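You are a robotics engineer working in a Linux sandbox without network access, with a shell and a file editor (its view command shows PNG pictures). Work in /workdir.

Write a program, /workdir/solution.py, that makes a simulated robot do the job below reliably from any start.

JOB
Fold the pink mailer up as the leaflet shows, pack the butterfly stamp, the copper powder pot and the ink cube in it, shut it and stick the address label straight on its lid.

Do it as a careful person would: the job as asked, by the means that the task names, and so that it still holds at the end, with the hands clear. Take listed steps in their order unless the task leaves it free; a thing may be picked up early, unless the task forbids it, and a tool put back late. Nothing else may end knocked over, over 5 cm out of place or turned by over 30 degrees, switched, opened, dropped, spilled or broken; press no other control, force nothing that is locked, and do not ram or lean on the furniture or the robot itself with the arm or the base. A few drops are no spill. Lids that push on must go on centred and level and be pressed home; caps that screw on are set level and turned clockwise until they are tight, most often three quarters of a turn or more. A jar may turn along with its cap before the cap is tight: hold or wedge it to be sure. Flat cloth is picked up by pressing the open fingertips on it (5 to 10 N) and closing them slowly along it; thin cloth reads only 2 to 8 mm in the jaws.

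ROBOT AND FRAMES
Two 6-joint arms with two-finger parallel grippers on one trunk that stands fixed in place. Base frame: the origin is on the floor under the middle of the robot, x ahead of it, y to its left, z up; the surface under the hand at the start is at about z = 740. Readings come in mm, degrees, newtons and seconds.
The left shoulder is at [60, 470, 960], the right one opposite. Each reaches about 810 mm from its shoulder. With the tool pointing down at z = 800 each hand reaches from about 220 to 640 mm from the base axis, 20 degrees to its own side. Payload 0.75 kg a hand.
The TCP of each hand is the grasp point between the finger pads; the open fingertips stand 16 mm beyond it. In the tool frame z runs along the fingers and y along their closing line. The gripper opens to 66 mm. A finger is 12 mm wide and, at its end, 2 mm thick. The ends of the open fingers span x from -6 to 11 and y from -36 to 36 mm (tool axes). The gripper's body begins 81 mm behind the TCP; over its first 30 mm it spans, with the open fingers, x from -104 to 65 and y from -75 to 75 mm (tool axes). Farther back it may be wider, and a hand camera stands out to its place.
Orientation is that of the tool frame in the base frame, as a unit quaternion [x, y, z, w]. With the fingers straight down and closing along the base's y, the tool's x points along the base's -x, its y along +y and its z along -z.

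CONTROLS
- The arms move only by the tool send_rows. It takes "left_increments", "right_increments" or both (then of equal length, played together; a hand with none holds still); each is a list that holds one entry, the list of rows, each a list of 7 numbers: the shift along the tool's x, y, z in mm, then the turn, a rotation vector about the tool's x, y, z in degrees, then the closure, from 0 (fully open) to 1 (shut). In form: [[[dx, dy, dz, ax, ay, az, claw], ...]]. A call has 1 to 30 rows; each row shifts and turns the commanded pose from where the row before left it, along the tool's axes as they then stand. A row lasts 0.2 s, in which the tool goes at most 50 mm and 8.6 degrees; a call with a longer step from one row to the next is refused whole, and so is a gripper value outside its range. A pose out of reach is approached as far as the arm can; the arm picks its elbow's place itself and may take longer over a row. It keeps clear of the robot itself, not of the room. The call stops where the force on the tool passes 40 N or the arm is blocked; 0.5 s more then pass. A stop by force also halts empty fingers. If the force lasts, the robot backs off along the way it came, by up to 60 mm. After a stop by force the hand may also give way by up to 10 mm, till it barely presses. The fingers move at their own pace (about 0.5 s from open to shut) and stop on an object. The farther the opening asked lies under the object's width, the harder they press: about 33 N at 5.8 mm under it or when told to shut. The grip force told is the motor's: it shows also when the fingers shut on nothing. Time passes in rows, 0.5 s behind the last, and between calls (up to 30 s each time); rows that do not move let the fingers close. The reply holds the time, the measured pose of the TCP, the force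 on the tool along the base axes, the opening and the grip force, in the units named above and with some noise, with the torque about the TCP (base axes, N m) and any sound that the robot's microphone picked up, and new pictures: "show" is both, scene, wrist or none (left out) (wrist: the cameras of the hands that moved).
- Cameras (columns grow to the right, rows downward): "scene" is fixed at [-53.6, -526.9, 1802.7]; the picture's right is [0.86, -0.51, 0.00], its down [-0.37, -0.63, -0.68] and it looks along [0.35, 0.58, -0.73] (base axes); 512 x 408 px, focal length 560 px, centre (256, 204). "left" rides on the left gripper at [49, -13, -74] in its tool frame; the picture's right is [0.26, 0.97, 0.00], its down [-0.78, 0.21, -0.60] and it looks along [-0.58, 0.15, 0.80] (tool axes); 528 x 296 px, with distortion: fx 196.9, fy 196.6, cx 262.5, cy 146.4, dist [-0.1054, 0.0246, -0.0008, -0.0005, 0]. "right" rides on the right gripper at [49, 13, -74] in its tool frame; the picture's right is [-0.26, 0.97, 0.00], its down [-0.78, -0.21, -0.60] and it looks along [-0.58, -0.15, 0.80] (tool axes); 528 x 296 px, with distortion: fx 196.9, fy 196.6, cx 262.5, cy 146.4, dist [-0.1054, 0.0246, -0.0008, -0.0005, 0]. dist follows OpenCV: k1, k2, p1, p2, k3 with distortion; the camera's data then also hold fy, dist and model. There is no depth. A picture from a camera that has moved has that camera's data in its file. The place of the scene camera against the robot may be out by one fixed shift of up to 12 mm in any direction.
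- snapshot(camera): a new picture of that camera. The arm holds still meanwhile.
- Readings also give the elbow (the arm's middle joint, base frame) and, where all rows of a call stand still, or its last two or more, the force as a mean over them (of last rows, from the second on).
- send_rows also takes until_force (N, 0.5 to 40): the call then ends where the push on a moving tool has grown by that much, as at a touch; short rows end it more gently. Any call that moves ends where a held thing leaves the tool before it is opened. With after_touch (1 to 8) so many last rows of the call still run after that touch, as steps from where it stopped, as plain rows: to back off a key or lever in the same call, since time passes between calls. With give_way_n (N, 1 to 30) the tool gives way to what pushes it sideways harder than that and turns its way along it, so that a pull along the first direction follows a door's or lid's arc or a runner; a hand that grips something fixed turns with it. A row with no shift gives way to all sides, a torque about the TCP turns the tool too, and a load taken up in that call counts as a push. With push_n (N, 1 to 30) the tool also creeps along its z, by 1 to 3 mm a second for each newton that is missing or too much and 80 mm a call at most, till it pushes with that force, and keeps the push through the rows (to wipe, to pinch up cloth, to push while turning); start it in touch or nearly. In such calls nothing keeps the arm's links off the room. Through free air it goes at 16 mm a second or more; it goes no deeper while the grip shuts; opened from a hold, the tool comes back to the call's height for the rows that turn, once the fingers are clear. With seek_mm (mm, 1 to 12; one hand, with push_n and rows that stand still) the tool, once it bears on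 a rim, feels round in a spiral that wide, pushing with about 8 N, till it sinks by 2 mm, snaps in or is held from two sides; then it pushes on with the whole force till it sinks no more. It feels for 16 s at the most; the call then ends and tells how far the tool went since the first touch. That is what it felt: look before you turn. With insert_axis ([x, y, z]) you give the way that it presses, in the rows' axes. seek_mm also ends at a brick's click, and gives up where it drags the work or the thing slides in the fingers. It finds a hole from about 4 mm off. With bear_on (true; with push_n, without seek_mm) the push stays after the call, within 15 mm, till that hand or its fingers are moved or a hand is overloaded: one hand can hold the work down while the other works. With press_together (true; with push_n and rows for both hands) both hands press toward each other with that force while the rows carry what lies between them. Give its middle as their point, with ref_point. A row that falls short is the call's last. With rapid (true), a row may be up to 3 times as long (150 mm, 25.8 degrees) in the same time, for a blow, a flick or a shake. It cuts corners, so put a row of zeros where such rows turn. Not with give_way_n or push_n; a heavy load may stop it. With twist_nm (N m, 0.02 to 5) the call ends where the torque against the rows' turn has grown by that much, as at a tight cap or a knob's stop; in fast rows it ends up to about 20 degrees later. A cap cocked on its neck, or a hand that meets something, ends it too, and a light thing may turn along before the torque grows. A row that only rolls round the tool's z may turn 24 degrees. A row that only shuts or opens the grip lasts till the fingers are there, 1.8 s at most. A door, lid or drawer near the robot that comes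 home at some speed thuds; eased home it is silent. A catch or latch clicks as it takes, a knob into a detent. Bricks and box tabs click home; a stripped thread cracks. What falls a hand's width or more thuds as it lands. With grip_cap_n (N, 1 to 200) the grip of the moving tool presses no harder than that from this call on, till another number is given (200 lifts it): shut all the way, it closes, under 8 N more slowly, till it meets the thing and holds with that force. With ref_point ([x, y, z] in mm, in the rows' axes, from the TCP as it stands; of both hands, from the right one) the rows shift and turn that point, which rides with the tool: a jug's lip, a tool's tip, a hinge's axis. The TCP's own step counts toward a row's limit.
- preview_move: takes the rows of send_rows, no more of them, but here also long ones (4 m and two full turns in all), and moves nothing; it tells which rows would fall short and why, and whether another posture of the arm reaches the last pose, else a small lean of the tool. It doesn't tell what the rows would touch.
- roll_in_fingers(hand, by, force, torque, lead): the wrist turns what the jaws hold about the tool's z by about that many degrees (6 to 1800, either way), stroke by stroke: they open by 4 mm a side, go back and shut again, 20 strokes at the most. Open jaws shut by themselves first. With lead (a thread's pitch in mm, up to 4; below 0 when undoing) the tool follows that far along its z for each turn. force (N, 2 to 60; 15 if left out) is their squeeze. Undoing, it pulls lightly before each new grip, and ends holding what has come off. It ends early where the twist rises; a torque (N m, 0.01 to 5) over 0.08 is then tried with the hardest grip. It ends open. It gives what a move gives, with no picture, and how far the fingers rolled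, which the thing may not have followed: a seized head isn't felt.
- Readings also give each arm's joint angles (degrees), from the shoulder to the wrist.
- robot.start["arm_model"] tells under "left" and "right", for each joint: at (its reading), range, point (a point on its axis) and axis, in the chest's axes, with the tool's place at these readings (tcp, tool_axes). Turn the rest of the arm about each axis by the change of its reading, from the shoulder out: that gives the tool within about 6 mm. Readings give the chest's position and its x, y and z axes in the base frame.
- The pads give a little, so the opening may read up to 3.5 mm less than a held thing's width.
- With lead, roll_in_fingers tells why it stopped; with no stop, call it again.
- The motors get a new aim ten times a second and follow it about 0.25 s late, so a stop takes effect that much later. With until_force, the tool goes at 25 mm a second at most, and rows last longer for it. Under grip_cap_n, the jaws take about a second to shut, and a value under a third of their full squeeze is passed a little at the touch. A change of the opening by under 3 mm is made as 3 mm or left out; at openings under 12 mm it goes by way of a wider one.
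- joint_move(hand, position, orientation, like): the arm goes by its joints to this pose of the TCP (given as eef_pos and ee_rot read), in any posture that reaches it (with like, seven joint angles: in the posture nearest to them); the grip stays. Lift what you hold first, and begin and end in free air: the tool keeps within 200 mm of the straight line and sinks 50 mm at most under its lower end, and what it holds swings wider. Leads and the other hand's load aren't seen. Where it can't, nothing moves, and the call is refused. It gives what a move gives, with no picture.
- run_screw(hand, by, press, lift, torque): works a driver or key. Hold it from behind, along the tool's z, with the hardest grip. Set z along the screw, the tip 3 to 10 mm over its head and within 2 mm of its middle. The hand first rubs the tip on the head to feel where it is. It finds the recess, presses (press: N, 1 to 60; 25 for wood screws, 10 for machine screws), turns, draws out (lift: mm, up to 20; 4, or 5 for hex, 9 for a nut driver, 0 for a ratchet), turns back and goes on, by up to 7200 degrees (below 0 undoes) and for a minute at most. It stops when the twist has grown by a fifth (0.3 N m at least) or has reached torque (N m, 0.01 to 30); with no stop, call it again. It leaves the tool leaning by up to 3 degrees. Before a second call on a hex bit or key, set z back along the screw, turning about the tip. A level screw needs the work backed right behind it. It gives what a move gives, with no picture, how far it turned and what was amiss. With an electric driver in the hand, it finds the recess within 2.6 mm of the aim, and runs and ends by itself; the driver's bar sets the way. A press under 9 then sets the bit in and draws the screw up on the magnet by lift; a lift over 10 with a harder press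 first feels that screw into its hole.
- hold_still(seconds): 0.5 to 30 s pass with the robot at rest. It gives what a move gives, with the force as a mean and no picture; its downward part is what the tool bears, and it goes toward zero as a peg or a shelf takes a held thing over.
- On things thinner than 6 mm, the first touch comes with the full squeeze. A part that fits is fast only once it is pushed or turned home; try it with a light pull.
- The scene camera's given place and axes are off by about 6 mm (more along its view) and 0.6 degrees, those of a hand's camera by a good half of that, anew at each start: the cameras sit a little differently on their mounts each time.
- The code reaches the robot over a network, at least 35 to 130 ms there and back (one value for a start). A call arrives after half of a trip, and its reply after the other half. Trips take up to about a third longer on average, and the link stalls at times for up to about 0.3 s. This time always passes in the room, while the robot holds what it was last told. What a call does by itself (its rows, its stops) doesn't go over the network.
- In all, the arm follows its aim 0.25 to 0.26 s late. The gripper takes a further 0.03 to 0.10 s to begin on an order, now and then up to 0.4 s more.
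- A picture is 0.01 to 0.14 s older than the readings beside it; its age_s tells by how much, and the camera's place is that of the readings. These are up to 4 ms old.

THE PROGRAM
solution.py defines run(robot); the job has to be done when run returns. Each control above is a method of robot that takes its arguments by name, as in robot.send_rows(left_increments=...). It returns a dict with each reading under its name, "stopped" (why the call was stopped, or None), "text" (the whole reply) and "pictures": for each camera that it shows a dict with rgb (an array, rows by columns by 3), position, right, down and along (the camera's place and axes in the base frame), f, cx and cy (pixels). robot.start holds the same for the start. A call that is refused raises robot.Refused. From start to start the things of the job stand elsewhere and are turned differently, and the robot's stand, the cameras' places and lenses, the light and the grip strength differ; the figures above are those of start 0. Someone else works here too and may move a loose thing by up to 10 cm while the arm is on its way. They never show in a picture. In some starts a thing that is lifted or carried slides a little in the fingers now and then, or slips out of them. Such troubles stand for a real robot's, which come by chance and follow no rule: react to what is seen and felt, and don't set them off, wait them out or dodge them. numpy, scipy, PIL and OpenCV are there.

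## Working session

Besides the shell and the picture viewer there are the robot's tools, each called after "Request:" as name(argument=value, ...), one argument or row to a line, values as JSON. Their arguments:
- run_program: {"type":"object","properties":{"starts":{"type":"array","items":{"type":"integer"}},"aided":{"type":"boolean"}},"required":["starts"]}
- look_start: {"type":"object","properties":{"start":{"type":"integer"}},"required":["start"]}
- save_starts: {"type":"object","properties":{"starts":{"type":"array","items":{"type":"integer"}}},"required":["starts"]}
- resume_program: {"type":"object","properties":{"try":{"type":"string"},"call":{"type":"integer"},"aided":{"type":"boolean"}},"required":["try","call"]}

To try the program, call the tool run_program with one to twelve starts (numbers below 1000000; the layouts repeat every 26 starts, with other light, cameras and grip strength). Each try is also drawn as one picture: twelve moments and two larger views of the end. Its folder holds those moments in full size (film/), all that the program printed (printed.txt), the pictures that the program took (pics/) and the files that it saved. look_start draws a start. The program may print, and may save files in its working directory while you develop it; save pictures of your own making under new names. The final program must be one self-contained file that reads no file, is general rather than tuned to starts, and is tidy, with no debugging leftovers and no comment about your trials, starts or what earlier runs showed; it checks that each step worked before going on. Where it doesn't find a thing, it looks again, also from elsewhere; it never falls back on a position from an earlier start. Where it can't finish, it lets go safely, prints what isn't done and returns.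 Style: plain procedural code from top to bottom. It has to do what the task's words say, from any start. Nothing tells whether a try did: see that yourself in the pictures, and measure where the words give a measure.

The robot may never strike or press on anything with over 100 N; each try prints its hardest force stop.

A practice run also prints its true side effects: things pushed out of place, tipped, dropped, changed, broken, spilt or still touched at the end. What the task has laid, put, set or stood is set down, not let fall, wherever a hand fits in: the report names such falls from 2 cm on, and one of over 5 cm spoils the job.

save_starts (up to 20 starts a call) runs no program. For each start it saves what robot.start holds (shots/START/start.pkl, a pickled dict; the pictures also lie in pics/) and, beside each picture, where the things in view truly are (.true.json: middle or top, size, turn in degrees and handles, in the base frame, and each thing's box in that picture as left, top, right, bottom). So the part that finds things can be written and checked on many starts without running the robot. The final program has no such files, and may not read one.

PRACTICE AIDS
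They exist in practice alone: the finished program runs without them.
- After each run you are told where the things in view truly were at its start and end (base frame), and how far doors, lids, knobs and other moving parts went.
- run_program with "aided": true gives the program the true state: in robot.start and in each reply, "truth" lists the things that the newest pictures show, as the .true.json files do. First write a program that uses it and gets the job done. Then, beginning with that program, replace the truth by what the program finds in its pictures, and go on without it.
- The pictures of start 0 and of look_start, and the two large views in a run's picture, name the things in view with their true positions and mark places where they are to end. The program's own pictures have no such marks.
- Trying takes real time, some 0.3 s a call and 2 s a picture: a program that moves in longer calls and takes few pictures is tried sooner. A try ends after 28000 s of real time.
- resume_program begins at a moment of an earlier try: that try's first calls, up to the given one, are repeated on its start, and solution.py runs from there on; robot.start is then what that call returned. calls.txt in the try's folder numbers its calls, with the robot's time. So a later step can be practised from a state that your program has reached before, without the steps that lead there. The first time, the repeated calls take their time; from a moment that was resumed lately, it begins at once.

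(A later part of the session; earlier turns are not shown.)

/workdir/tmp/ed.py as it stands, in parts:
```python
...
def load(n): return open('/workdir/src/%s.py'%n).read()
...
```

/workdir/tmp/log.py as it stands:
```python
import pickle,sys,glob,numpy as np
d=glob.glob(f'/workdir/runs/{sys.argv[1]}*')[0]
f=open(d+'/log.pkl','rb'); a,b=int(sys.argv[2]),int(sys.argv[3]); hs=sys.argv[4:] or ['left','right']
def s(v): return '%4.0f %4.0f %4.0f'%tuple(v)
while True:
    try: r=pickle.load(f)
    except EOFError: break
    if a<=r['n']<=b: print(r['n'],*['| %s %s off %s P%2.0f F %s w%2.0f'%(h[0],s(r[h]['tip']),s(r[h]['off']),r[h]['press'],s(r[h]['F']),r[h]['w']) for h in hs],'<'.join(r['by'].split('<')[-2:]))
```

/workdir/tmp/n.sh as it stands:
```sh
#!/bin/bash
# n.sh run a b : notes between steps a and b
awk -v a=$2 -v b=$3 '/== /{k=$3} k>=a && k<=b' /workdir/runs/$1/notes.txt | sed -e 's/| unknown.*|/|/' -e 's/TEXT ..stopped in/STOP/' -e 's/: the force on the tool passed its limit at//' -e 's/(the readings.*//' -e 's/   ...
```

Request:
run_program(
  starts=[0,19,3,16,4,9,13,20],
  aided=true,
)

```text
start 0: the program ran to its end; ended at 571 s after 264 calls; force stops 3, the hardest at 40 N; side effects: kit box is still touched; picture: runs/068_start0/film.png
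truly, at the start (base frame, mm): pink mailer middle [328.0, 163.0, 741.0], turned -86.0 degrees; butterfly stamp middle [546.0, 392.0, 752.0], turned 32.0 degrees; pink mailer inside top [332.0, 163.0, 743.0], turned -86.0 degrees; copper powder pot middle [277.0, 418.0, 758.0], turned -10.0 degrees; ink cube middle [353.0, 412.0, 750.0], turned 131.0 degrees; address label middle [466.0, -140.0, 815.0], turned -53.0 degrees; pink mailer left inner wall middle [316.0, 336.0, 741.0], turned to -0.0 degrees (shut 90.0, open 0.0); pink mailer left wall top middle [318.0, 307.0, 741.0], turned to -0.0 degrees (shut 90.0, open 0.0); pink mailer left back ear middle [397.0, 275.0, 741.0], turned to 0.0 degrees (shut 90.0, open 0.0); pink mailer left outer wall middle [320.0, 278.0, 741.0], turned to -0.0 degrees (shut 90.0, open 0.0); pink mailer right inner wall middle [340.0, -11.0, 741.0], turned to -0.0 degrees (shut 90.0, open 0.0); pink mailer right wall top middle [338.0, 18.0, 741.0], turned to -0.0 degrees (shut 90.0, open 0.0); pink mailer right front ear middle [259.0, 51.0, 741.0], turned to -0.0 degrees (shut 90.0, open 0.0); pink mailer right outer wall middle [336.0, 48.0, 741.0], turned to -0.0 degrees (shut 90.0, open 0.0); pink mailer left lid wing middle [476.0, 270.0, 741.0], turned to 0.0 degrees (shut 90.0, open 0.0); pink mailer left front ear middle [244.0, 265.0, 741.0], turned to -0.0 degrees (shut 90.0, open 0.0)
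truly, at the end (base frame, mm): pink mailer middle [390.0, 132.0, 741.0], turned -85.0 degrees; butterfly stamp middle [546.0, 392.0, 752.0], turned 32.0 degrees; pink mailer inside top [394.0, 132.0, 743.0], turned -85.0 degrees; copper powder pot middle [277.0, 418.0, 758.0], turned -10.0 degrees; ink cube middle [353.0, 412.0, 750.0], turned 131.0 degrees; address label middle [466.0, -140.0, 815.0], turned -53.0 degrees; pink mailer back wall middle [463.0, 139.0, 757.0], turned to 35.4 degrees (shut 90.0, open 0.0); pink mailer left back ear middle [441.0, 222.0, 774.0], turned to 89.9 degrees (shut 90.0, open 0.0); pink mailer front wall middle [339.0, 127.0, 768.0], turned to 89.5 degrees (shut 90.0, open 0.0); pink mailer left outer wall middle [379.0, 246.0, 742.0], turned to 0.7 degrees (shut 90.0, open 0.0); pink mailer right back ear middle [457.0, 53.0, 774.0], turned to 91.2 degrees (shut 90.0, open 0.0); pink mailer lid middle [525.0, 144.0, 801.0], turned to -0.4 degrees (shut 90.0, open 0.0); pink mailer left wall top middle [376.0, 276.0, 742.0], turned to 0.2 degrees (shut 90.0, open 0.0); pink mailer left front ear middle [316.0, 228.0, 766.0], turned to -36.8 degrees (shut 90.0, open 0.0); pink mailer left lid wing middle [517.0, 240.0, 801.0], turned to 0.0 degrees (shut 90.0, open 0.0); pink mailer right outer wall middle [401.0, 17.0, 742.0], turned to 0.8 degrees (shut 90.0, open 0.0)
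truly, parts that move: pink mailer left inner wall turns from 90 (shut) to 0 (open) degrees: -0 at the start, -0 to -0 on the way, -0 at the end; pink mailer left wall top turns from 90 (shut) to 0 (open) degrees: -0 at the start, -0 to 0.2 on the way, 0.2 at the end; pink mailer left back ear turns from 90 (shut) to 0 (open) degrees: 0 at the start, 0 to 172 on the way, 89.9 at the end; pink mailer left outer wall turns from 90 (shut) to 0 (open) degrees: -0 at the start, -0 to 3.5 on the way, 0.7 at the end; pink mailer right inner wall turns from 90 (shut) to 0 (open) degrees: -0 at the start, -0 to -0 on the way, -0 at the end; pink mailer right wall top turns from 90 (shut) to 0 (open) degrees: -0 at the start, -0 to 0.1 on the way, 0.1 at the end; pink mailer right front ear turns from 90 (shut) to 0 (open) degrees: -0 at the start, -70.9 to 0.1 on the way, -36.8 at the end; pink mailer right outer wall turns from 90 (shut) to 0 (open) degrees: -0 at the start, -0 to 0.8 on the way, 0.8 at the end
Trouble while trying to fold the front wall: stopped in row 2 (right hand): the force on the tool passed its limit at 40 N (the readings are from after the stop); the commanded pose is now the measured one
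Trouble while trying to fold the front wall: stopped in row 2 (right hand): the force on the tool passed its limit at 40 N (the readings are from after the stop); the commanded pose is now the measured one
Trouble while trying to fold the front wall: stopped in row 25 (right hand): the force on the tool passed its limit at 40 N (the readings are from after the stop); the commanded pose is now the measured one
FAILED step 9 could not fold the front wall at call 264: [390. 135. -84.] F=70 B=36 Lbe=91 Rfe=3 Rbe=91

start 19: the program ran to its end; ended at 587 s after 261 calls; force stops 3, the hardest at 40 N; side effects: kit box is still touched; picture: runs/068_start19/film.png
truly, at the start (base frame, mm): pink mailer middle [303.0, 123.0, 741.0], turned -113.0 degrees; butterfly stamp middle [346.0, 401.0, 752.0], turned 148.0 degrees; pink mailer inside top [307.0, 122.0, 743.0], turned -113.0 degrees; copper powder pot middle [551.0, 281.0, 758.0], turned -150.0 degrees; ink cube middle [292.0, 492.0, 750.0], turned 126.0 degrees; address label middle [429.0, -179.0, 815.0], turned -91.0 degrees; pink mailer right outer wall middle [259.0, 18.0, 741.0], turned to -0.0 degrees (shut 90.0, open 0.0); pink mailer right wall top middle [247.0, -10.0, 741.0], turned to -0.0 degrees (shut 90.0, open 0.0); pink mailer right back ear middle [332.0, -5.0, 741.0], turned to 0.0 degrees (shut 90.0, open 0.0); pink mailer right inner wall middle [236.0, -37.0, 741.0], turned to -0.0 degrees (shut 90.0, open 0.0); pink mailer right front ear middle [191.0, 54.0, 741.0], turned to -0.0 degrees (shut 90.0, open 0.0); pink mailer back wall middle [375.0, 93.0, 741.0], turned to -0.0 degrees (shut 90.0, open 0.0); pink mailer right lid wing middle [409.0, -25.0, 741.0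], turned to 0.0 degrees (shut 90.0, open 0.0); pink mailer front wall middle [232.0, 154.0, 741.0], turned to 0.0 degrees (shut 90.0, open 0.0); pink mailer lid middle [446.0, 63.0, 741.0], turned to -0.0 degrees (shut 90.0, open 0.0); pink mailer left back ear middle [416.0, 192.0, 741.0], turned to 0.0 degrees (shut 90.0, open 0.0)
truly, at the end (base frame, mm): pink mailer middle [395.0, 115.0, 741.0], turned -86.0 degrees; butterfly stamp middle [346.0, 401.0, 752.0], turned 148.0 degrees; pink mailer inside top [399.0, 115.0, 743.0], turned -86.0 degrees; copper powder pot middle [551.0, 281.0, 758.0], turned -150.0 degrees; ink cube middle [292.0, 492.0, 750.0], turned 126.0 degrees; address label middle [429.0, -179.0, 815.0], turned -91.0 degrees; pink mailer back wall middle [468.0, 121.0, 757.0], turned to 34.4 degrees (shut 90.0, open 0.0); pink mailer left back ear middle [448.0, 204.0, 774.0], turned to 89.9 degrees (shut 90.0, open 0.0); pink mailer front wall middle [340.0, 111.0, 767.0], turned to 82.4 degrees (shut 90.0, open 0.0); pink mailer left outer wall middle [387.0, 230.0, 742.0], turned to 0.4 degrees (shut 90.0, open 0.0); pink mailer right back ear middle [461.0, 35.0, 774.0], turned to 91.1 degrees (shut 90.0, open 0.0); pink mailer lid middle [531.0, 125.0, 799.0], turned to -0.4 degrees (shut 90.0, open 0.0); pink mailer left front ear middle [327.0, 217.0, 766.0], turned to -15.9 degrees (shut 90.0, open 0.0); pink mailer left wall top middle [385.0, 260.0, 742.0], turned to 0.1 degrees (shut 90.0, open 0.0); pink mailer left lid wing middle [525.0, 221.0, 800.0], turned to 0.0 degrees (shut 90.0, open 0.0); pink mailer right outer wall middle [403.0, 0.0, 742.0], turned to 0.5 degrees (shut 90.0, open 0.0)
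truly, parts that move: pink mailer right outer wall turns from 90 (shut) to 0 (open) degrees: -0 at the start, -0 to 0.6 on the way, 0.5 at the end; pink mailer right wall top turns from 90 (shut) to 0 (open) degrees: -0 at the start, -0 to 0.2 on the way, 0.1 at the end; pink mailer right back ear turns from 90 (shut) to 0 (open) degrees: 0 at the start, 0 to 172 on the way, 91.1 at the end; pink mailer right inner wall turns from 90 (shut) to 0 (open) degrees: -0 at the start, -0 to -0 on the way, -0 at the end; pink mailer right front ear turns from 90 (shut) to 0 (open) degrees: -0 at the start, -26.3 to 0.5 on the way, -15.9 at the end; pink mailer back wall turns from 90 (shut) to 0 (open) degrees: -0 at the start, -0 to 85.1 on the way, 34.4 at the end; pink mailer right lid wing turns from 90 (shut) to 0 (open) degrees: 0 at the start, 0 to 0.1 on the way, 0 at the end; pink mailer front wall turns from 90 (shut) to 0 (open) degrees: 0 at the start, 0 to 144.2 on the way, 82.4 at the end
Trouble while trying to fold the front wall: stopped in row 25 (right hand): the force on the tool passed its limit at 40 N (the readings are from after the stop); the commanded pose is now the measured one
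Trouble while trying to fold the front wall: stopped in row 25 (right hand): the force on the tool passed its limit at 40 N (the readings are from after the stop); the commanded pose is now the measured one
Trouble while trying to fold the front wall: stopped in row 25 (right hand): the force on the tool passed its limit at 40 N (the readings are from after the stop); the commanded pose is now the measured one
FAILED step 9 could not fold the front wall at call 261: [392. 116. -85.] F=71 B=35 Lbe=91 Rfe=4 Rbe=91

start 3: the program ran to its end; ended at 1248 s after 612 calls; force stops 1, the hardest at 40 N; side effects: none; picture: runs/068_start3/film.png
truly, at the start (base frame, mm): pink mailer middle [334.0, 90.0, 741.0], turned -117.0 degrees; butterfly stamp middle [308.0, 331.0, 752.0], turned 8.0 degrees; pink mailer inside top [338.0, 88.0, 743.0], turned -117.0 degrees; copper powder pot middle [473.0, 387.0, 758.0], turned -101.0 degrees; ink cube middle [511.0, 316.0, 750.0], turned -158.0 degrees; address label middle [561.0, -263.0, 815.0], turned -81.0 degrees; pink mailer right back ear middle [354.0, -40.0, 741.0], turned to 0.0 degrees (shut 90.0, open 0.0); pink mailer back wall middle [404.0, 55.0, 741.0], turned to -0.0 degrees (shut 90.0, open 0.0); pink mailer right outer wall middle [282.0, -12.0, 741.0], turned to -0.0 degrees (shut 90.0, open 0.0); pink mailer right wall top middle [268.0, -39.0, 741.0], turned to -0.0 degrees (shut 90.0, open 0.0); pink mailer right lid wing middle [429.0, -66.0, 741.0], turned to 0.0 degrees (shut 90.0, open 0.0); pink mailer left inner wall middle [413.0, 245.0, 741.0], turned to -0.0 degrees (shut 90.0, open 0.0); pink mailer lid middle [472.0, 20.0, 741.0], turned to -0.0 degrees (shut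 90.0, open 0.0); pink mailer left wall top middle [400.0, 219.0, 741.0], turned to -0.0 degrees (shut 90.0, open 0.0); pink mailer right inner wall middle [255.0, -65.0, 741.0], turned to -0.0 degrees (shut 90.0, open 0.0); pink mailer left front ear middle [315.0, 220.0, 741.0], turned to -0.0 degrees (shut 90.0, open 0.0)
truly, at the end (base frame, mm): pink mailer middle [448.0, 37.0, 741.0], turned -84.0 degrees; butterfly stamp middle [481.0, 6.0, 755.0], turned -84.0 degrees; pink mailer inside top [452.0, 38.0, 743.0], turned -84.0 degrees; copper powder pot middle [471.0, 71.0, 761.0], turned -130.0 degrees; ink cube middle [431.0, 68.0, 753.0], turned -175.0 degrees; address label middle [561.0, -263.0, 815.0], turned -81.0 degrees; pink mailer tuck flap middle [411.0, 33.0, 861.0], turned to 66.0 degrees (shut 90.0, open 0.0); pink mailer right lid wing middle [475.0, -57.0, 832.0], turned to -1.3 degrees (shut 90.0, open 0.0); pink mailer left lid wing middle [444.0, 110.0, 819.0], turned to 103.2 degrees (shut 90.0, open 0.0); pink mailer left wall top middle [439.0, 122.0, 794.0], turned to 94.3 degrees (shut 90.0, open 0.0); pink mailer right wall top middle [456.0, -48.0, 794.0], turned to 93.8 degrees (shut 90.0, open 0.0); pink mailer lid middle [466.0, 39.0, 831.0], turned to 42.7 degrees (shut 90.0, open 0.0); pink mailer left outer wall middle [438.0, 125.0, 768.0], turned to 89.5 degrees (shut 90.0, open 0.0); pink mailer left inner wall middle [439.0, 118.0, 768.0], turned to 84.9 degrees (shut 90.0, open 0.0); pink mailer right outer wall middle [457.0, -51.0, 768.0], turned to 89.5 degrees (shut 90.0, open 0.0); pink mailer front wall middle [396.0, 32.0, 768.0], turned to 89.5 degrees (shut 90.0, open 0.0)
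truly, parts that move: pink mailer right back ear turns from 90 (shut) to 0 (open) degrees: 0 at the start, 0 to 172 on the way, 89.5 at the end; pink mailer back wall turns from 90 (shut) to 0 (open) degrees: -0 at the start, -0 to 92 on the way, 89.6 at the end; pink mailer right outer wall turns from 90 (shut) to 0 (open) degrees: -0 at the start, -0 to 90.5 on the way, 89.5 at the end; pink mailer right wall top turns from 90 (shut) to 0 (open) degrees: -0 at the start, -0 to 95.5 on the way, 93.8 at the end; pink mailer right lid wing turns from 90 (shut) to 0 (open) degrees: 0 at the start, -11.5 to 17.8 on the way, -1.3 at the end; pink mailer left inner wall turns from 90 (shut) to 0 (open) degrees: -0 at the start, -0.1 to 107.7 on the way, 84.9 at the end; pink mailer lid turns from 90 (shut) to 0 (open) degrees: -0 at the start, -1.5 to 75.9 on the way, 42.7 at the end; pink mailer left wall top turns from 90 (shut) to 0 (open) degrees: -0 at the start, -0 to 99.3 on the way, 94.3 at the end
step 4 (turn the blank) took 3 tries
Trouble while trying to fold the front wall: stopped in row 1 (right hand): the force on the tool passed its limit at 40 N (the readings are from after the stop); the commanded pose is now the measured one
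step 9 (fold the front wall) took 2 tries
Trouble while trying to fold the flaps of the lid: the lid is not between the right fingers
Trouble while trying to fold the flaps of the lid: the wall is not between the right fingers
FAILED step 22 could not fold the flaps of the lid at call 612: [448.  36. -84.] F=88 B=88 lid=44 tuck=67 Lfe=88 Lbe=88 Lout=90 Ltop=90 Lin=90 Lwing=11 Rfe=88 Rbe=88 Rout=90 Rtop=90 Rin=90 Rwing=-2

start 16: the program ran to its end; ended at 596 s after 270 calls; force stops 3, the hardest at 40 N; side effects: kit box is still touched; picture: runs/068_start16/film.png
truly, at the start (base frame, mm): pink mailer middle [285.0, -89.0, 741.0], turned -92.0 degrees; butterfly stamp middle [455.0, 141.0, 752.0], turned -155.0 degrees; pink mailer inside top [289.0, -89.0, 743.0], turned -92.0 degrees; copper powder pot middle [325.0, 283.0, 758.0], turned 96.0 degrees; ink cube middle [526.0, 238.0, 750.0], turned 178.0 degrees; address label middle [413.0, -360.0, 815.0], turned -123.0 degrees; pink mailer back wall middle [363.0, -92.0, 741.0], turned to -0.0 degrees (shut 90.0, open 0.0); pink mailer right back ear middle [359.0, -199.0, 741.0], turned to 0.0 degrees (shut 90.0, open 0.0); pink mailer right outer wall middle [282.0, -204.0, 741.0], turned to -0.0 degrees (shut 90.0, open 0.0); pink mailer lid middle [440.0, -94.0, 741.0], turned to -0.0 degrees (shut 90.0, open 0.0); pink mailer right wall top middle [281.0, -234.0, 741.0], turned to -0.0 degrees (shut 90.0, open 0.0); pink mailer right lid wing middle [437.0, -190.0, 741.0], turned to 0.0 degrees (shut 90.0, open 0.0); pink mailer front wall middle [208.0, -87.0, 741.0], turned to 0.0 degrees (shut 90.0, open 0.0); pink mailer left inner wall middle [291.0, 84.0, 741.0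], turned to 0.0 degrees (shut 90.0, open 0.0); pink mailer left back ear middle [365.0, 16.0, 741.0], turned to 0.0 degrees (shut 90.0, open 0.0); pink mailer right front ear middle [205.0, -194.0, 741.0], turned to -0.0 degrees (shut 90.0, open 0.0)
truly, at the end (base frame, mm): pink mailer middle [397.0, 3.0, 741.0], turned -92.0 degrees; butterfly stamp middle [566.0, 150.0, 752.0], turned -170.0 degrees; pink mailer inside top [401.0, 3.0, 743.0], turned -92.0 degrees; copper powder pot middle [325.0, 283.0, 758.0], turned 96.0 degrees; ink cube middle [526.0, 238.0, 750.0], turned 178.0 degrees; address label middle [413.0, -360.0, 815.0], turned -123.0 degrees; pink mailer back wall middle [471.0, 0.0, 757.0], turned to 35.4 degrees (shut 90.0, open 0.0); pink mailer left back ear middle [460.0, 86.0, 774.0], turned to 89.2 degrees (shut 90.0, open 0.0); pink mailer front wall middle [343.0, 5.0, 768.0], turned to 84.1 degrees (shut 90.0, open 0.0); pink mailer left outer wall middle [402.0, 118.0, 742.0], turned to 0.5 degrees (shut 90.0, open 0.0); pink mailer right back ear middle [453.0, -84.0, 774.0], turned to 91.6 degrees (shut 90.0, open 0.0); pink mailer lid middle [533.0, -2.0, 801.0], turned to 0.2 degrees (shut 90.0, open 0.0); pink mailer left front ear middle [342.0, 111.0, 766.0], turned to -15.1 degrees (shut 90.0, open 0.0); pink mailer left wall top middle [403.0, 148.0, 742.0], turned to -0.1 degrees (shut 90.0, open 0.0); pink mailer left lid wing middle [537.0, 94.0, 802.0], turned to 0.0 degrees (shut 90.0, open 0.0); pink mailer right outer wall middle [393.0, -112.0, 742.0], turned to 0.4 degrees (shut 90.0, open 0.0)
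truly, parts that move: pink mailer back wall turns from 90 (shut) to 0 (open) degrees: -0 at the start, -0 to 86.6 on the way, 35.4 at the end; pink mailer right back ear turns from 90 (shut) to 0 (open) degrees: 0 at the start, 0 to 172 on the way, 91.6 at the end; pink mailer right outer wall turns from 90 (shut) to 0 (open) degrees: -0 at the start, -0 to 0.4 on the way, 0.4 at the end; pink mailer lid turns from 90 (shut) to 0 (open) degrees: -0 at the start, -0.6 to 0.5 on the way, 0.2 at the end; pink mailer right wall top turns from 90 (shut) to 0 (open) degrees: -0 at the start, -0 to -0 on the way, -0 at the end; pink mailer right lid wing turns from 90 (shut) to 0 (open) degrees: 0 at the start, 0 to 0.1 on the way, 0.1 at the end; pink mailer front wall turns from 90 (shut) to 0 (open) degrees: 0 at the start, 0 to 145.1 on the way, 84.1 at the end; pink mailer left inner wall turns from 90 (shut) to 0 (open) degrees: 0 at the start, 0 to 0 on the way, -0 at the end
Trouble while trying to fold the front wall: stopped in row 25 (right hand): the force on the tool passed its limit at 40 N (the readings are from after the stop); the commanded pose is now the measured one
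Trouble while trying to fold the front wall: stopped in row 25 (right hand): the force on the tool passed its limit at 40 N (the readings are from after the stop); the commanded pose is now the measured one
Trouble while trying to fold the front wall: stopped in row 25 (right hand): the force on the tool passed its limit at 40 N (the readings are from after the stop); the commanded pose is now the measured one
FAILED step 9 could not fold the front wall at call 270: [394.   2. -92.] F=74 B=36 Lbe=91 Rfe=2 Rbe=91

start 4: the program ran to its end; ended at 604 s after 271 calls; force stops 3, the hardest at 40 N; side effects: kit box is still touched; picture: runs/068_start4/film.png
truly, at the start (base frame, mm): pink mailer middle [389.0, 39.0, 741.0], turned -69.0 degrees; butterfly stamp middle [601.0, 392.0, 752.0], turned 26.0 degrees; pink mailer inside top [393.0, 40.0, 743.0], turned -69.0 degrees; copper powder pot middle [349.0, 332.0, 758.0], turned -75.0 degrees; ink cube middle [505.0, 496.0, 750.0], turned 10.0 degrees; address label middle [425.0, -275.0, 815.0], turned -61.0 degrees; pink mailer front wall middle [317.0, 11.0, 741.0], turned to 0.0 degrees (shut 90.0, open 0.0); pink mailer right front ear middle [356.0, -89.0, 741.0], turned to -0.0 degrees (shut 90.0, open 0.0); pink mailer right outer wall middle [430.0, -69.0, 741.0], turned to -0.0 degrees (shut 90.0, open 0.0); pink mailer left front ear middle [280.0, 111.0, 741.0], turned to -0.0 degrees (shut 90.0, open 0.0); pink mailer left inner wall middle [327.0, 201.0, 741.0], turned to -0.0 degrees (shut 90.0, open 0.0); pink mailer right wall top middle [441.0, -97.0, 741.0], turned to -0.0 degrees (shut 90.0, open 0.0); pink mailer left back ear middle [423.0, 166.0, 741.0],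 turned to 0.0 degrees (shut 90.0, open 0.0); pink mailer left wall top middle [338.0, 174.0, 741.0], turned to -0.0 degrees (shut 90.0, open 0.0); pink mailer left lid wing middle [500.0, 184.0, 741.0], turned to 0.0 degrees (shut 90.0, open 0.0); pink mailer right inner wall middle [451.0, -124.0, 741.0], turned to -0.0 degrees (shut 90.0, open 0.0)
truly, at the end (base frame, mm): pink mailer middle [391.0, 53.0, 741.0], turned -84.0 degrees; butterfly stamp middle [601.0, 392.0, 752.0], turned 26.0 degrees; pink mailer inside top [395.0, 54.0, 743.0], turned -84.0 degrees; copper powder pot middle [349.0, 332.0, 758.0], turned -75.0 degrees; ink cube middle [505.0, 496.0, 750.0], turned 10.0 degrees; address label middle [425.0, -275.0, 815.0], turned -61.0 degrees; pink mailer back wall middle [465.0, 61.0, 757.0], turned to 34.3 degrees (shut 90.0, open 0.0); pink mailer left back ear middle [442.0, 144.0, 774.0], turned to 90.0 degrees (shut 90.0, open 0.0); pink mailer front wall middle [338.0, 47.0, 768.0], turned to 84.2 degrees (shut 90.0, open 0.0); pink mailer right back ear middle [460.0, -24.0, 774.0], turned to 91.4 degrees (shut 90.0, open 0.0); pink mailer left outer wall middle [379.0, 167.0, 742.0], turned to 0.8 degrees (shut 90.0, open 0.0); pink mailer lid middle [527.0, 68.0, 799.0], turned to -0.2 degrees (shut 90.0, open 0.0); pink mailer left front ear middle [320.0, 152.0, 766.0], turned to -16.4 degrees (shut 90.0, open 0.0); pink mailer left wall top middle [376.0, 197.0, 742.0], turned to 0.1 degrees (shut 90.0, open 0.0); pink mailer right outer wall middle [404.0, -61.0, 742.0], turned to 0.8 degrees (shut 90.0, open 0.0); pink mailer left lid wing middle [517.0, 163.0, 800.0], turned to 0.0 degrees (shut 90.0, open 0.0)
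truly, parts that move: pink mailer front wall turns from 90 (shut) to 0 (open) degrees: 0 at the start, 0 to 146.4 on the way, 84.2 at the end; pink mailer right front ear turns from 90 (shut) to 0 (open) degrees: -0 at the start, -32.8 to 0.2 on the way, -16.4 at the end; pink mailer right outer wall turns from 90 (shut) to 0 (open) degrees: -0 at the start, -0 to 0.8 on the way, 0.8 at the end; pink mailer left front ear turns from 90 (shut) to 0 (open) degrees: -0 at the start, -32.8 to 0.1 on the way, -16.4 at the end; pink mailer left inner wall turns from 90 (shut) to 0 (open) degrees: -0 at the start, -0 to -0 on the way, -0 at the end; pink mailer right wall top turns from 90 (shut) to 0 (open) degrees: -0 at the start, -0 to 0.1 on the way, 0.1 at the end; pink mailer left back ear turns from 90 (shut) to 0 (open) degrees: 0 at the start, 0 to 172 on the way, 90 at the end; pink mailer left wall top turns from 90 (shut) to 0 (open) degrees: -0 at the start, -0 to 0.2 on the way, 0.1 at the end
step 4 (turn the blank) took 3 tries
Trouble while trying to fold the front wall: stopped in row 25 (right hand): the force on the tool passed its limit at 40 N (the readings are from after the stop); the commanded pose is now the measured one
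Trouble while trying to fold the front wall: stopped in row 25 (right hand): the force on the tool passed its limit at 40 N (the readings are from after the stop); the commanded pose is now the measured one
Trouble while trying to fold the front wall: stopped in row 25 (right hand): the force on the tool passed its limit at 40 N (the readings are from after the stop); the commanded pose is now the measured one
FAILED step 9 could not fold the front wall at call 271: [395.  47. -84.] F=69 B=36 Lbe=91 Rfe=-8 Rbe=91

start 9: the program ran to its end; ended at 666 s after 308 calls; force stops 3, the hardest at 40 N; side effects: kit box is still touched; picture: runs/068_start9/film.png
truly, at the start (base frame, mm): pink mailer middle [362.0, 10.0, 741.0], turned -125.0 degrees; butterfly stamp middle [284.0, 213.0, 752.0], turned -16.0 degrees; pink mailer inside top [365.0, 8.0, 743.0], turned -125.0 degrees; copper powder pot middle [428.0, 344.0, 758.0], turned 57.0 degrees; ink cube middle [426.0, 271.0, 750.0], turned 23.0 degrees; address label middle [463.0, -254.0, 815.0], turned -120.0 degrees; pink mailer right outer wall middle [296.0, -84.0, 741.0], turned to -0.0 degrees (shut 90.0, open 0.0); pink mailer right front ear middle [237.0, -34.0, 741.0], turned to -0.0 degrees (shut 90.0, open 0.0); pink mailer right wall top middle [279.0, -109.0, 741.0], turned to -0.0 degrees (shut 90.0, open 0.0); pink mailer right inner wall middle [262.0, -132.0, 741.0], turned to -0.0 degrees (shut 90.0, open 0.0); pink mailer front wall middle [298.0, 55.0, 741.0], turned to 0.0 degrees (shut 90.0, open 0.0); pink mailer right back ear middle [363.0, -122.0, 741.0], turned to 0.0 degrees (shut 90.0, open 0.0); pink mailer back wall middle [426.0, -35.0, 741.0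], turned to -0.0 degrees (shut 90.0, open 0.0); pink mailer right lid wing middle [434.0, -157.0, 741.0], turned to 0.0 degrees (shut 90.0, open 0.0); pink mailer left front ear middle [360.0, 142.0, 741.0], turned to -0.0 degrees (shut 90.0, open 0.0); pink mailer left outer wall middle [428.0, 104.0, 741.0], turned to -0.0 degrees (shut 90.0, open 0.0)
truly, at the end (base frame, mm): pink mailer middle [421.0, 34.0, 741.0], turned -85.0 degrees; butterfly stamp middle [289.0, 272.0, 752.0], turned -30.0 degrees; pink mailer inside top [425.0, 35.0, 743.0], turned -85.0 degrees; copper powder pot middle [428.0, 344.0, 758.0], turned 57.0 degrees; ink cube middle [426.0, 271.0, 750.0], turned 23.0 degrees; address label middle [463.0, -254.0, 815.0], turned -120.0 degrees; pink mailer back wall middle [494.0, 41.0, 757.0], turned to 34.9 degrees (shut 90.0, open 0.0); pink mailer left back ear middle [472.0, 124.0, 774.0], turned to 90.0 degrees (shut 90.0, open 0.0); pink mailer front wall middle [370.0, 29.0, 768.0], turned to 89.9 degrees (shut 90.0, open 0.0); pink mailer left outer wall middle [410.0, 149.0, 742.0], turned to 0.8 degrees (shut 90.0, open 0.0); pink mailer right back ear middle [489.0, -45.0, 774.0], turned to 89.8 degrees (shut 90.0, open 0.0); pink mailer lid middle [557.0, 47.0, 800.0], turned to 0.1 degrees (shut 90.0, open 0.0); pink mailer left front ear middle [347.0, 131.0, 767.0], turned to -36.1 degrees (shut 90.0, open 0.0); pink mailer left wall top middle [408.0, 178.0, 742.0], turned to 0.1 degrees (shut 90.0, open 0.0); pink mailer left lid wing middle [548.0, 143.0, 801.0], turned to 0.0 degrees (shut 90.0, open 0.0); pink mailer right outer wall middle [432.0, -80.0, 742.0], turned to 0.9 degrees (shut 90.0, open 0.0)
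truly, parts that move: pink mailer right outer wall turns from 90 (shut) to 0 (open) degrees: -0 at the start, -0 to 0.9 on the way, 0.9 at the end; pink mailer right front ear turns from 90 (shut) to 0 (open) degrees: -0 at the start, -69.5 to 0.1 on the way, -36.1 at the end; pink mailer right wall top turns from 90 (shut) to 0 (open) degrees: -0 at the start, -0 to 0.2 on the way, 0.1 at the end; pink mailer right inner wall turns from 90 (shut) to 0 (open) degrees: -0 at the start, -0 to -0 on the way, -0 at the end; pink mailer front wall turns from 90 (shut) to 0 (open) degrees: 0 at the start, 0 to 157.3 on the way, 89.9 at the end; pink mailer right back ear turns from 90 (shut) to 0 (open) degrees: 0 at the start, 0 to 172 on the way, 89.8 at the end; pink mailer back wall turns from 90 (shut) to 0 (open) degrees: -0 at the start, -0 to 86.4 on the way, 34.9 at the end; pink mailer right lid wing turns from 90 (shut) to 0 (open) degrees: 0 at the start, 0 to 0 on the way, 0 at the end
step 4 (turn the blank) took 3 tries
Trouble while trying to fold the front wall: stopped in row 25 (right hand): the force on the tool passed its limit at 40 N (the readings are from after the stop); the commanded pose is now the measured one
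Trouble while trying to fold the front wall: stopped in row 25 (right hand): the force on the tool passed its limit at 40 N (the readings are from after the stop); the commanded pose is now the measured one
Trouble while trying to fold the front wall: stopped in row 2 (right hand): the force on the tool passed its limit at 40 N (the readings are from after the stop); the commanded pose is now the measured one
FAILED step 9 could not fold the front wall at call 308: [417.  34. -84.] F=69 B=36 Lbe=91 Rbe=91

start 13: the program ran to its end; ended at 627 s after 272 calls; force stops 3, the hardest at 40 N; side effects: kit box is still touched; picture: runs/068_start13/film.png
truly, at the start (base frame, mm): pink mailer middle [365.0, 93.0, 741.0], turned -110.0 degrees; butterfly stamp middle [443.0, 388.0, 752.0], turned -125.0 degrees; pink mailer inside top [368.0, 92.0, 743.0], turned -110.0 degrees; copper powder pot middle [535.0, 223.0, 758.0], turned 39.0 degrees; ink cube middle [344.0, 403.0, 750.0], turned -111.0 degrees; address label middle [472.0, -217.0, 815.0], turned -102.0 degrees; pink mailer right wall top middle [316.0, -43.0, 741.0], turned to -0.0 degrees (shut 90.0, open 0.0); pink mailer right outer wall middle [326.0, -15.0, 741.0], turned to -0.0 degrees (shut 90.0, open 0.0); pink mailer right inner wall middle [306.0, -71.0, 741.0], turned to -0.0 degrees (shut 90.0, open 0.0); pink mailer right front ear middle [256.0, 18.0, 741.0], turned to -0.0 degrees (shut 90.0, open 0.0); pink mailer right back ear middle [401.0, -34.0, 741.0], turned to 0.0 degrees (shut 90.0, open 0.0); pink mailer left inner wall middle [423.0, 257.0, 741.0], turned to -0.0 degrees (shut 90.0, open 0.0); pink mailer left wall top middle [413.0, 229.0,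 741.0], turned to -0.0 degrees (shut 90.0, open 0.0); pink mailer front wall middle [291.0, 119.0, 741.0], turned to 0.0 degrees (shut 90.0, open 0.0); pink mailer left outer wall middle [403.0, 201.0, 741.0], turned to -0.0 degrees (shut 90.0, open 0.0); pink mailer left front ear middle [329.0, 220.0, 741.0], turned to -0.0 degrees (shut 90.0, open 0.0)
truly, at the end (base frame, mm): pink mailer middle [397.0, 65.0, 741.0], turned -91.0 degrees; butterfly stamp middle [443.0, 388.0, 752.0], turned -125.0 degrees; pink mailer inside top [401.0, 65.0, 743.0], turned -91.0 degrees; copper powder pot middle [535.0, 223.0, 758.0], turned 39.0 degrees; address label middle [472.0, -217.0, 815.0], turned -102.0 degrees; pink mailer back wall middle [471.0, 64.0, 757.0], turned to 34.4 degrees (shut 90.0, open 0.0); pink mailer left back ear middle [458.0, 149.0, 774.0], turned to 89.8 degrees (shut 90.0, open 0.0); pink mailer front wall middle [344.0, 65.0, 768.0], turned to 85.1 degrees (shut 90.0, open 0.0); pink mailer left outer wall middle [398.0, 180.0, 742.0], turned to 0.2 degrees (shut 90.0, open 0.0); pink mailer right back ear middle [456.0, -20.0, 774.0], turned to 91.1 degrees (shut 90.0, open 0.0); pink mailer lid middle [534.0, 63.0, 799.0], turned to -0.3 degrees (shut 90.0, open 0.0); pink mailer left front ear middle [338.0, 171.0, 766.0], turned to -18.7 degrees (shut 90.0, open 0.0); pink mailer left wall top middle [399.0, 210.0, 742.0], turned to 0.2 degrees (shut 90.0, open 0.0); pink mailer left lid wing middle [535.0, 160.0, 800.0], turned to 0.0 degrees (shut 90.0, open 0.0); pink mailer right outer wall middle [396.0, -50.0, 742.0], turned to 0.3 degrees (shut 90.0, open 0.0); pink mailer right front ear middle [336.0, -41.0, 766.0], turned to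 -18.7 degrees (shut 90.0, open 0.0)
truly, parts that move: pink mailer right wall top turns from 90 (shut) to 0 (open) degrees: -0 at the start, -0 to 0.2 on the way, 0.2 at the end; pink mailer right outer wall turns from 90 (shut) to 0 (open) degrees: -0 at the start, -0 to 0.7 on the way, 0.3 at the end; pink mailer right inner wall turns from 90 (shut) to 0 (open) degrees: -0 at the start, -0 to -0 on the way, -0 at the end; pink mailer right front ear turns from 90 (shut) to 0 (open) degrees: -0 at the start, -38.4 to 0.3 on the way, -18.7 at the end; pink mailer right back ear turns from 90 (shut) to 0 (open) degrees: 0 at the start, 0 to 172 on the way, 91.1 at the end; pink mailer left inner wall turns from 90 (shut) to 0 (open) degrees: -0 at the start, -0 to -0 on the way, -0 at the end; pink mailer left wall top turns from 90 (shut) to 0 (open) degrees: -0 at the start, -0 to 0.3 on the way, 0.2 at the end; pink mailer front wall turns from 90 (shut) to 0 (open) degrees: 0 at the start, 0 to 147.9 on the way, 85.1 at the end
step 4 (turn the blank) took 3 tries
Trouble while trying to fold the front wall: stopped in row 25 (right hand): the force on the tool passed its limit at 40 N (the readings are from after the stop); the commanded pose is now the measured one
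Trouble while trying to fold the front wall: stopped in row 25 (right hand): the force on the tool passed its limit at 40 N (the readings are from after the stop); the commanded pose is now the measured one
Trouble while trying to fold the front wall: stopped in row 25 (right hand): the force on the tool passed its limit at 40 N (the readings are from after the stop); the commanded pose is now the measured one
FAILED step 9 could not fold the front wall at call 272: [397.  65. -90.] F=78 B=35 Lfe=-12 Lbe=91 Rfe=-6 Rbe=91

start 20: the program ran to its end; ended at 1304 s after 621 calls; force stops 0; side effects: none; picture: runs/068_start20/film.png
truly, at the start (base frame, mm): pink mailer middle [323.0, 1.0, 741.0], turned -108.0 degrees; butterfly stamp middle [508.0, 224.0, 752.0], turned 14.0 degrees; pink mailer inside top [327.0, -1.0, 743.0], turned -108.0 degrees; copper powder pot middle [314.0, 324.0, 758.0], turned -38.0 degrees; ink cube middle [510.0, 157.0, 750.0], turned -155.0 degrees; address label middle [414.0, -374.0, 815.0], turned -90.0 degrees; pink mailer right back ear middle [363.0, -125.0, 741.0], turned to 0.0 degrees (shut 90.0, open 0.0); pink mailer right outer wall middle [288.0, -109.0, 741.0], turned to -0.0 degrees (shut 90.0, open 0.0); pink mailer back wall middle [397.0, -23.0, 741.0], turned to -0.0 degrees (shut 90.0, open 0.0); pink mailer right wall top middle [278.0, -137.0, 741.0], turned to -0.0 degrees (shut 90.0, open 0.0); pink mailer right inner wall middle [269.0, -165.0, 741.0], turned to -0.0 degrees (shut 90.0, open 0.0); pink mailer right lid wing middle [441.0, -139.0, 741.0], turned to 0.0 degrees (shut 90.0, open 0.0); pink mailer right front ear middle [217.0, -78.0, 741.0], turned to -0.0 degrees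 (shut 90.0, open 0.0); pink mailer lid middle [470.0, -47.0, 741.0], turned to -0.0 degrees (shut 90.0, open 0.0); pink mailer front wall middle [249.0, 25.0, 741.0], turned to 0.0 degrees (shut 90.0, open 0.0); pink mailer left inner wall middle [377.0, 166.0, 741.0], turned to -0.0 degrees (shut 90.0, open 0.0)
truly, at the end (base frame, mm): address label middle [406.0, -28.0, 794.0], turned -88.0 degrees; label feeder middle [453.0, -374.0, 777.0], turned -91.0 degrees; pink mailer left wall top middle [395.0, 83.0, 794.0], turned to 93.4 degrees (shut 90.0, open 0.0); pink mailer right wall top middle [402.0, -87.0, 795.0], turned to 83.5 degrees (shut 90.0, open 0.0); pink mailer left outer wall middle [395.0, 86.0, 768.0], turned to 89.5 degrees (shut 90.0, open 0.0); pink mailer right outer wall middle [402.0, -91.0, 768.0], turned to 89.5 degrees (shut 90.0, open 0.0); pink mailer right inner wall middle [402.0, -84.0, 770.0], turned to 95.7 degrees (shut 90.0, open 0.0); pink mailer left lid wing middle [396.0, 70.0, 774.0], turned to 103.3 degrees (shut 90.0, open 0.0); pink mailer lid middle [399.0, -2.0, 792.0], turned to 91.5 degrees (shut 90.0, open 0.0); pink mailer front wall middle [347.0, -4.0, 768.0], turned to 89.3 degrees (shut 90.0, open 0.0)
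truly, parts that move: pink mailer right back ear turns from 90 (shut) to 0 (open) degrees: 0 at the start, 0 to 172 on the way, 89.4 at the end; pink mailer right outer wall turns from 90 (shut) to 0 (open) degrees: -0 at the start, -0.4 to 90.5 on the way, 89.5 at the end; pink mailer back wall turns from 90 (shut) to 0 (open) degrees: -0 at the start, -0 to 91.5 on the way, 91.2 at the end; pink mailer right wall top turns from 90 (shut) to 0 (open) degrees: -0 at the start, -0 to 98.8 on the way, 83.5 at the end; pink mailer right inner wall turns from 90 (shut) to 0 (open) degrees: -0 at the start, -0 to 106.5 on the way, 95.7 at the end; pink mailer right lid wing turns from 90 (shut) to 0 (open) degrees: 0 at the start, -0.9 to 172 on the way, 101.2 at the end; pink mailer right front ear turns from 90 (shut) to 0 (open) degrees: -0 at the start, -78.9 to 171.9 on the way, 89.4 at the end; pink mailer lid turns from 90 (shut) to 0 (open) degrees: -0 at the start, -0.4 to 91.5 on the way, 91.5 at the end
ended after step 25, call 621, 1645 s real
```

```bash
cd /workdir && for s in 4 20 3; do echo start $s; tmp/n.sh 068_start$s 9 9 150; done; python3 tmp/log.py 068_start4 218 240 right | grep -n fold_front_wall | head -14
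```

```text
start 4
 209 == 9 fold the front wall
 217 [392 44 -84] B=34 Lbe=90 Rbe=91 F=41 | moved [-1 0 -0] err [-0 1 -0] Rfe~1 | fold_front_wall:1519
 220 STOP row 25 (right hand) 40 N 
 228 [392 44 -84] B=34 Lbe=90 F=79 Rbe=91 Lfe=-8 | moved [ 0 0 -0] err [-1 2 -0.1] F~68 Lfe~0 Rfe~4 | 
 237 [391 45 -84] B=34 Lbe=90 F=79 Rbe=91 Lfe=-8 | moved [-1 1 0] err [-0 1 -0.1] F~68 Lfe~0 Rfe~3 | fold_front_wall:1519
 241 STOP row 25 (right hand) 40 N 
 249 [393 45 -84] B=34 Lbe=90 F=82 Rbe=91 Lfe=-12 | moved [1 1 0] err [-1 1 0.1] F~68 Lfe~0 Rfe~-5 | 
 258 [393 45 -84] B=34 Lbe=90 F=82 Rbe=91 Lfe=-12 | moved [ 0 -0 -0] err [-1 1 0] F~68 Lfe~0 Rfe~-5 | fold_front_wall:1519
 263 STOP row 25 (right hand) 40 N 
 271 [395 47 -84] B=34 Lbe=90 F=84 Rbe=91 Lfe=-16 | moved [ 2 1 -0] err [0 1 0] F~69 Lfe~0 Rfe~-8 | 
start 20
 197 == 9 fold the front wall
 205 [395 15 -91] B=35 Lbe=90 Rbe=91 F=43 | moved [0 0 0] err [ 1 -0 0.1] Rfe~1 | fold_front_wall:1519
 210 probe flat [-1 0 -0] F=162 B=35 Rfe=-79 Lbe=90 Rbe=91 Lfe=-79 | l off [0 1 3] w0.0 r off [-7 -5 7] w0.0 
 215 [395 15 -91] B=35 Lbe=90 F=88 Rbe=91 Lfe=-40 | moved [-1 0 0] err [0 0 0.2] Lfe~-30 Rfe~-37 | fold_front_wall:1527
start 3
 209 == 9 fold the front wall
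 216 [395 99 -90] B=35 Lbe=90 Rbe=91 F=41 | moved [-1 1 0] err [ 0 -1 0.6] Rfe~1 | fold_front_wall:1519
 221 STOP row 1 (right hand) 40 N 
 229 [398 99 -91] B=35 Lbe=90 F=79 Rbe=91 Lfe=-16 | moved [ 3 -0 -0] err [ 2 -1 0.2] Lfe~-0 Rfe~-0 | 
 236 [398 99 -91] B=35 Lbe=90 F=79 Rbe=91 Lfe=-16 | moved [ 0 0 -0] err [ 2 -0 0.1] Lfe~-0 Rfe~-3 | fold_front_wall:1519
 241 probe flat [-2 0 -0] F=162 B=35 Rfe=-79 Lbe=90 Rbe=91 Lfe=-79 | l off [-2 -2 -0] w0.0 r off [-5 -9 6] w0.0 
 246 [396 99 -90] B=35 Lbe=90 F=90 Rbe=91 Lfe=-40 | moved [-2 -0 1] err [-0 -1 0.6] Lfe~-30 Rfe~-31 | fold_front_wall:1527
1:218 | r   26 -109  115 off   -2   -1    5 P 0 F    8   -6    2 w 0 descend<fold_front_wall:1520
2:219 | r   28 -108   21 off   -1    0    1 P 0 F    0   -1    4 w 0 descend<fold_front_wall:1520
3:220 | r   16  -35   24 off  -13  -23   14 P18 F   -5    4    2 w 0 glide<fold_front_wall:1521
10:229 | r  141  -97  201 off    0   -1    0 P 0 F   -6    7   -1 w66 pin<fold_front_wall:1519
11:230 | r  141  -97  201 off    1   -2    0 P 0 F   -6    6   -1 w66 pin<fold_front_wall:1519
12:231 | r  141  -97  201 off    1   -2    0 P 0 F   -6    6   -1 w66 pin<fold_front_wall:1519
13:232 | r  141  -98  201 off    1   -2    0 P 0 F   -6    4   -1 w66 pin<fold_front_wall:1519
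14:233 | r  141  -98  201 off    1   -2    0 P 0 F   -5    4   -2 w66 pin<fold_front_wall:1519
15:234 | r  141  -98  201 off    1   -2    0 P 0 F   -4    5   -2 w66 pin<fold_front_wall:1519
16:235 | r  141  -98  202 off    1   -2    1 P 0 F   -5    4   -3 w66 pin<fold_front_wall:1519
17:238 | r   29 -107  113 off    1    1    3 P 0 F    9   -7    2 w 0 descend<fold_front_wall:1520
18:239 | r   27 -107   21 off   -1    1    1 P 0 F    7   -6    5 w 0 descend<fold_front_wall:1520
19:240 | r   28 -107   20 off   -1    1   -0 P 0 F   -4    2    3 w 0 descend<fold_front_wall:1520
```

```bash
cd /workdir && cat > tmp/f1.py <<'E'
import pickle,glob,sys,numpy as np
for d in sorted(glob.glob('/workdir/runs/06[78]*')):
    f=open(d+'/log.pkl','rb'); R=[]
    while True:
        try: R.append(pickle.load(f))
        except EOFError: break
    R=[r for r in R if r['by'].startswith('glide<fold_front_wall')]
    def s(v): return '%3.0f %3.0f %3.0f'%tuple(v)
    print(d[-11:],*['| %s off %s P%2.0f F %s'%(s(r['right']['tip']),s(r['right']['off']),r['right']['press'],s(r['right']['F'])) for r in R[:3] if r['right']['tip'][2]<40])
E
python3 tmp/f1.py; grep -h "fold_front_wall" runs/067*/notes.txt | grep -v "F=4" | cut -c1-70
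```

```text
/067_start0 |   1 -18  32 off -13  -7  30 P 0 F   9 -13  12 |  -2 -12  30 off -15  -1  28 P 0 F   6  -8  20 |  -2 -11  30 off -16   1  28 P 8 F -20  11  22
/067_start1 |  -0 -25  26 off -14 -13  24 P 0 F  10 -19  20 |  -1 -21  18 off -15  -9  16 P 0 F   9 -19  19 |  -0 -20  18 off -15  -8  16 P 8 F  -3  -8  26
067_start10 |   2 -24  26 off -12 -12  24 P 0 F  13 -18  20 |   1 -20  18 off -13  -8  15 P 0 F   9 -16  19 |   1 -19  16 off -13  -7  14 P 8 F  -6  -2  24
067_start16 |  -0 -26  27 off -14 -14  25 P 0 F   9 -16  20 |   0 -22  22 off -14 -11  20 P 0 F  14 -16  25 |   0 -20  18 off -14  -9  16 P 8 F  -4  -8  23
067_start19 |  -0 -28  28 off -14 -16  26 P 0 F  14 -17  15 |  -2 -26  25 off -16 -14  23 P 0 F  18 -19  19 |  -0 -23  19 off -14 -11  17 P 8 F -11  -1  16
067_start22 |  -3 -22  28 off -17 -11  26 P 0 F   9 -13  14 |  -4 -15  27 off -18  -3  25 P 0 F  16 -17  20 |  -4 -14  27 off -18  -3  25 P 8 F -10   4  24
067_start23 |  -1 -26  26 off -15 -14  24 P 0 F   9 -16  19 |  -2 -23  22 off -16 -11  20 P 0 F  12 -17  23 |  -1 -21  18 off -15  -9  16 P 8 F  -8  -3  22
/067_start3 |   3 -17  28 off -11  -6  26 P 0 F  14 -16  13 |   0 -12  28 off -14  -1  26 P 0 F  19 -20  20 |  -0 -12  28 off -14  -0  26 P 8 F   3  -7  25
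/068_start0 |  18 -36  21 off -10 -24  11 P18 F  14 -21  26 |  13 -38  22 off -15 -26  12 P18 F  -3   1   2 |  23 -30  22 off  -5 -18  12 P18 F  19 -20  26
068_start13 |  15 -38  22 off -13 -26  12 P18 F  -2   1   3 |  20 -34  21 off  -8 -22  12 P18 F  -6   2   1 |  24 -30  21 off  -4 -17  12 P18 F  -2   1   2
068_start16 |  17 -36  24 off -11 -24  14 P18 F  -4   1   3 |  21 -31  26 off  -7 -18  16 P18 F  -3   1   3 |  21 -32  24 off  -7 -20  14 P18 F  -5   3   3
068_start19 |  16 -38  23 off -12 -26  13 P18 F  -3  -1   2 |  21 -34  24 off  -7 -21  15 P18 F  -0  -3   2 |  20 -33  23 off  -8 -21  13 P18 F  -8   4   2
068_start20 |  22 -21  24 off  -6  -9  15 P18 F  10 -14  26 |  21 -18  16 off  -7  -5   7 P18 F  11 -15  30
/068_start3 |  19 -37  18 off  -9 -24   8 P18 F  13 -19  29 |  15 -38  20 off -13 -26  10 P18 F   0  -2   2 |  24 -24  21 off  -4 -12  12 P18 F   9 -11  24
/068_start4 |  16 -35  24 off -13 -23  14 P18 F  -5   4   2 |  20 -32  24 off  -8 -20  15 P18 F  -6   4   2 |  21 -30  24 off  -7 -17  14 P18 F  -3   4   3
/068_start9 |  19 -33  24 off  -9 -21  14 P18 F  -3   3   2 |  21 -30  24 off  -7 -18  14 P18 F  -1   1   1 |  26 -27  19 off  -2 -15  10 P18 F  11 -17  26
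 218 [384. 131. -85.] B=36 Lbe=90 F=80 Rbe=92 Lfe=-6 | moved [-1.  0. 
 232 [394.   5. -87.] B=36 Lbe=88 F=90 Rbe=91 Lfe=-41 | moved [-1.  0.
 206 [393.   6. -89.] B=35 Lbe=90 F=89 Rbe=92 Lfe=-40 | moved [0. 0. 0
 230 [394.   2. -93.] B=36 Lbe=90 F=89 Rbe=92 Lfe=-39 | moved [-0.  0.
 217 [389. 113. -89.] B=35 Lbe=90 F=87 Rbe=92 Lfe=-34 | moved [-1. -0.
 244 [401.  61. -86.] B=35 Lbe=90 Rbe=84 F=37 | moved [-0.  0. -0.] er
 255 [400.  62. -86.] B=35 Lbe=90 F=82 Rbe=84 Lfe=-10 | moved [-1.  1.
 242 [394.   8. -90.] B=35 Lbe=90 F=89 Rbe=91 Lfe=-39 Rfe=-39 | moved 
 230 [396.  98. -87.] B=36 Lbe=90 F=80 Rbe=91 Lfe=-6 | moved [1. 1. 0.
```

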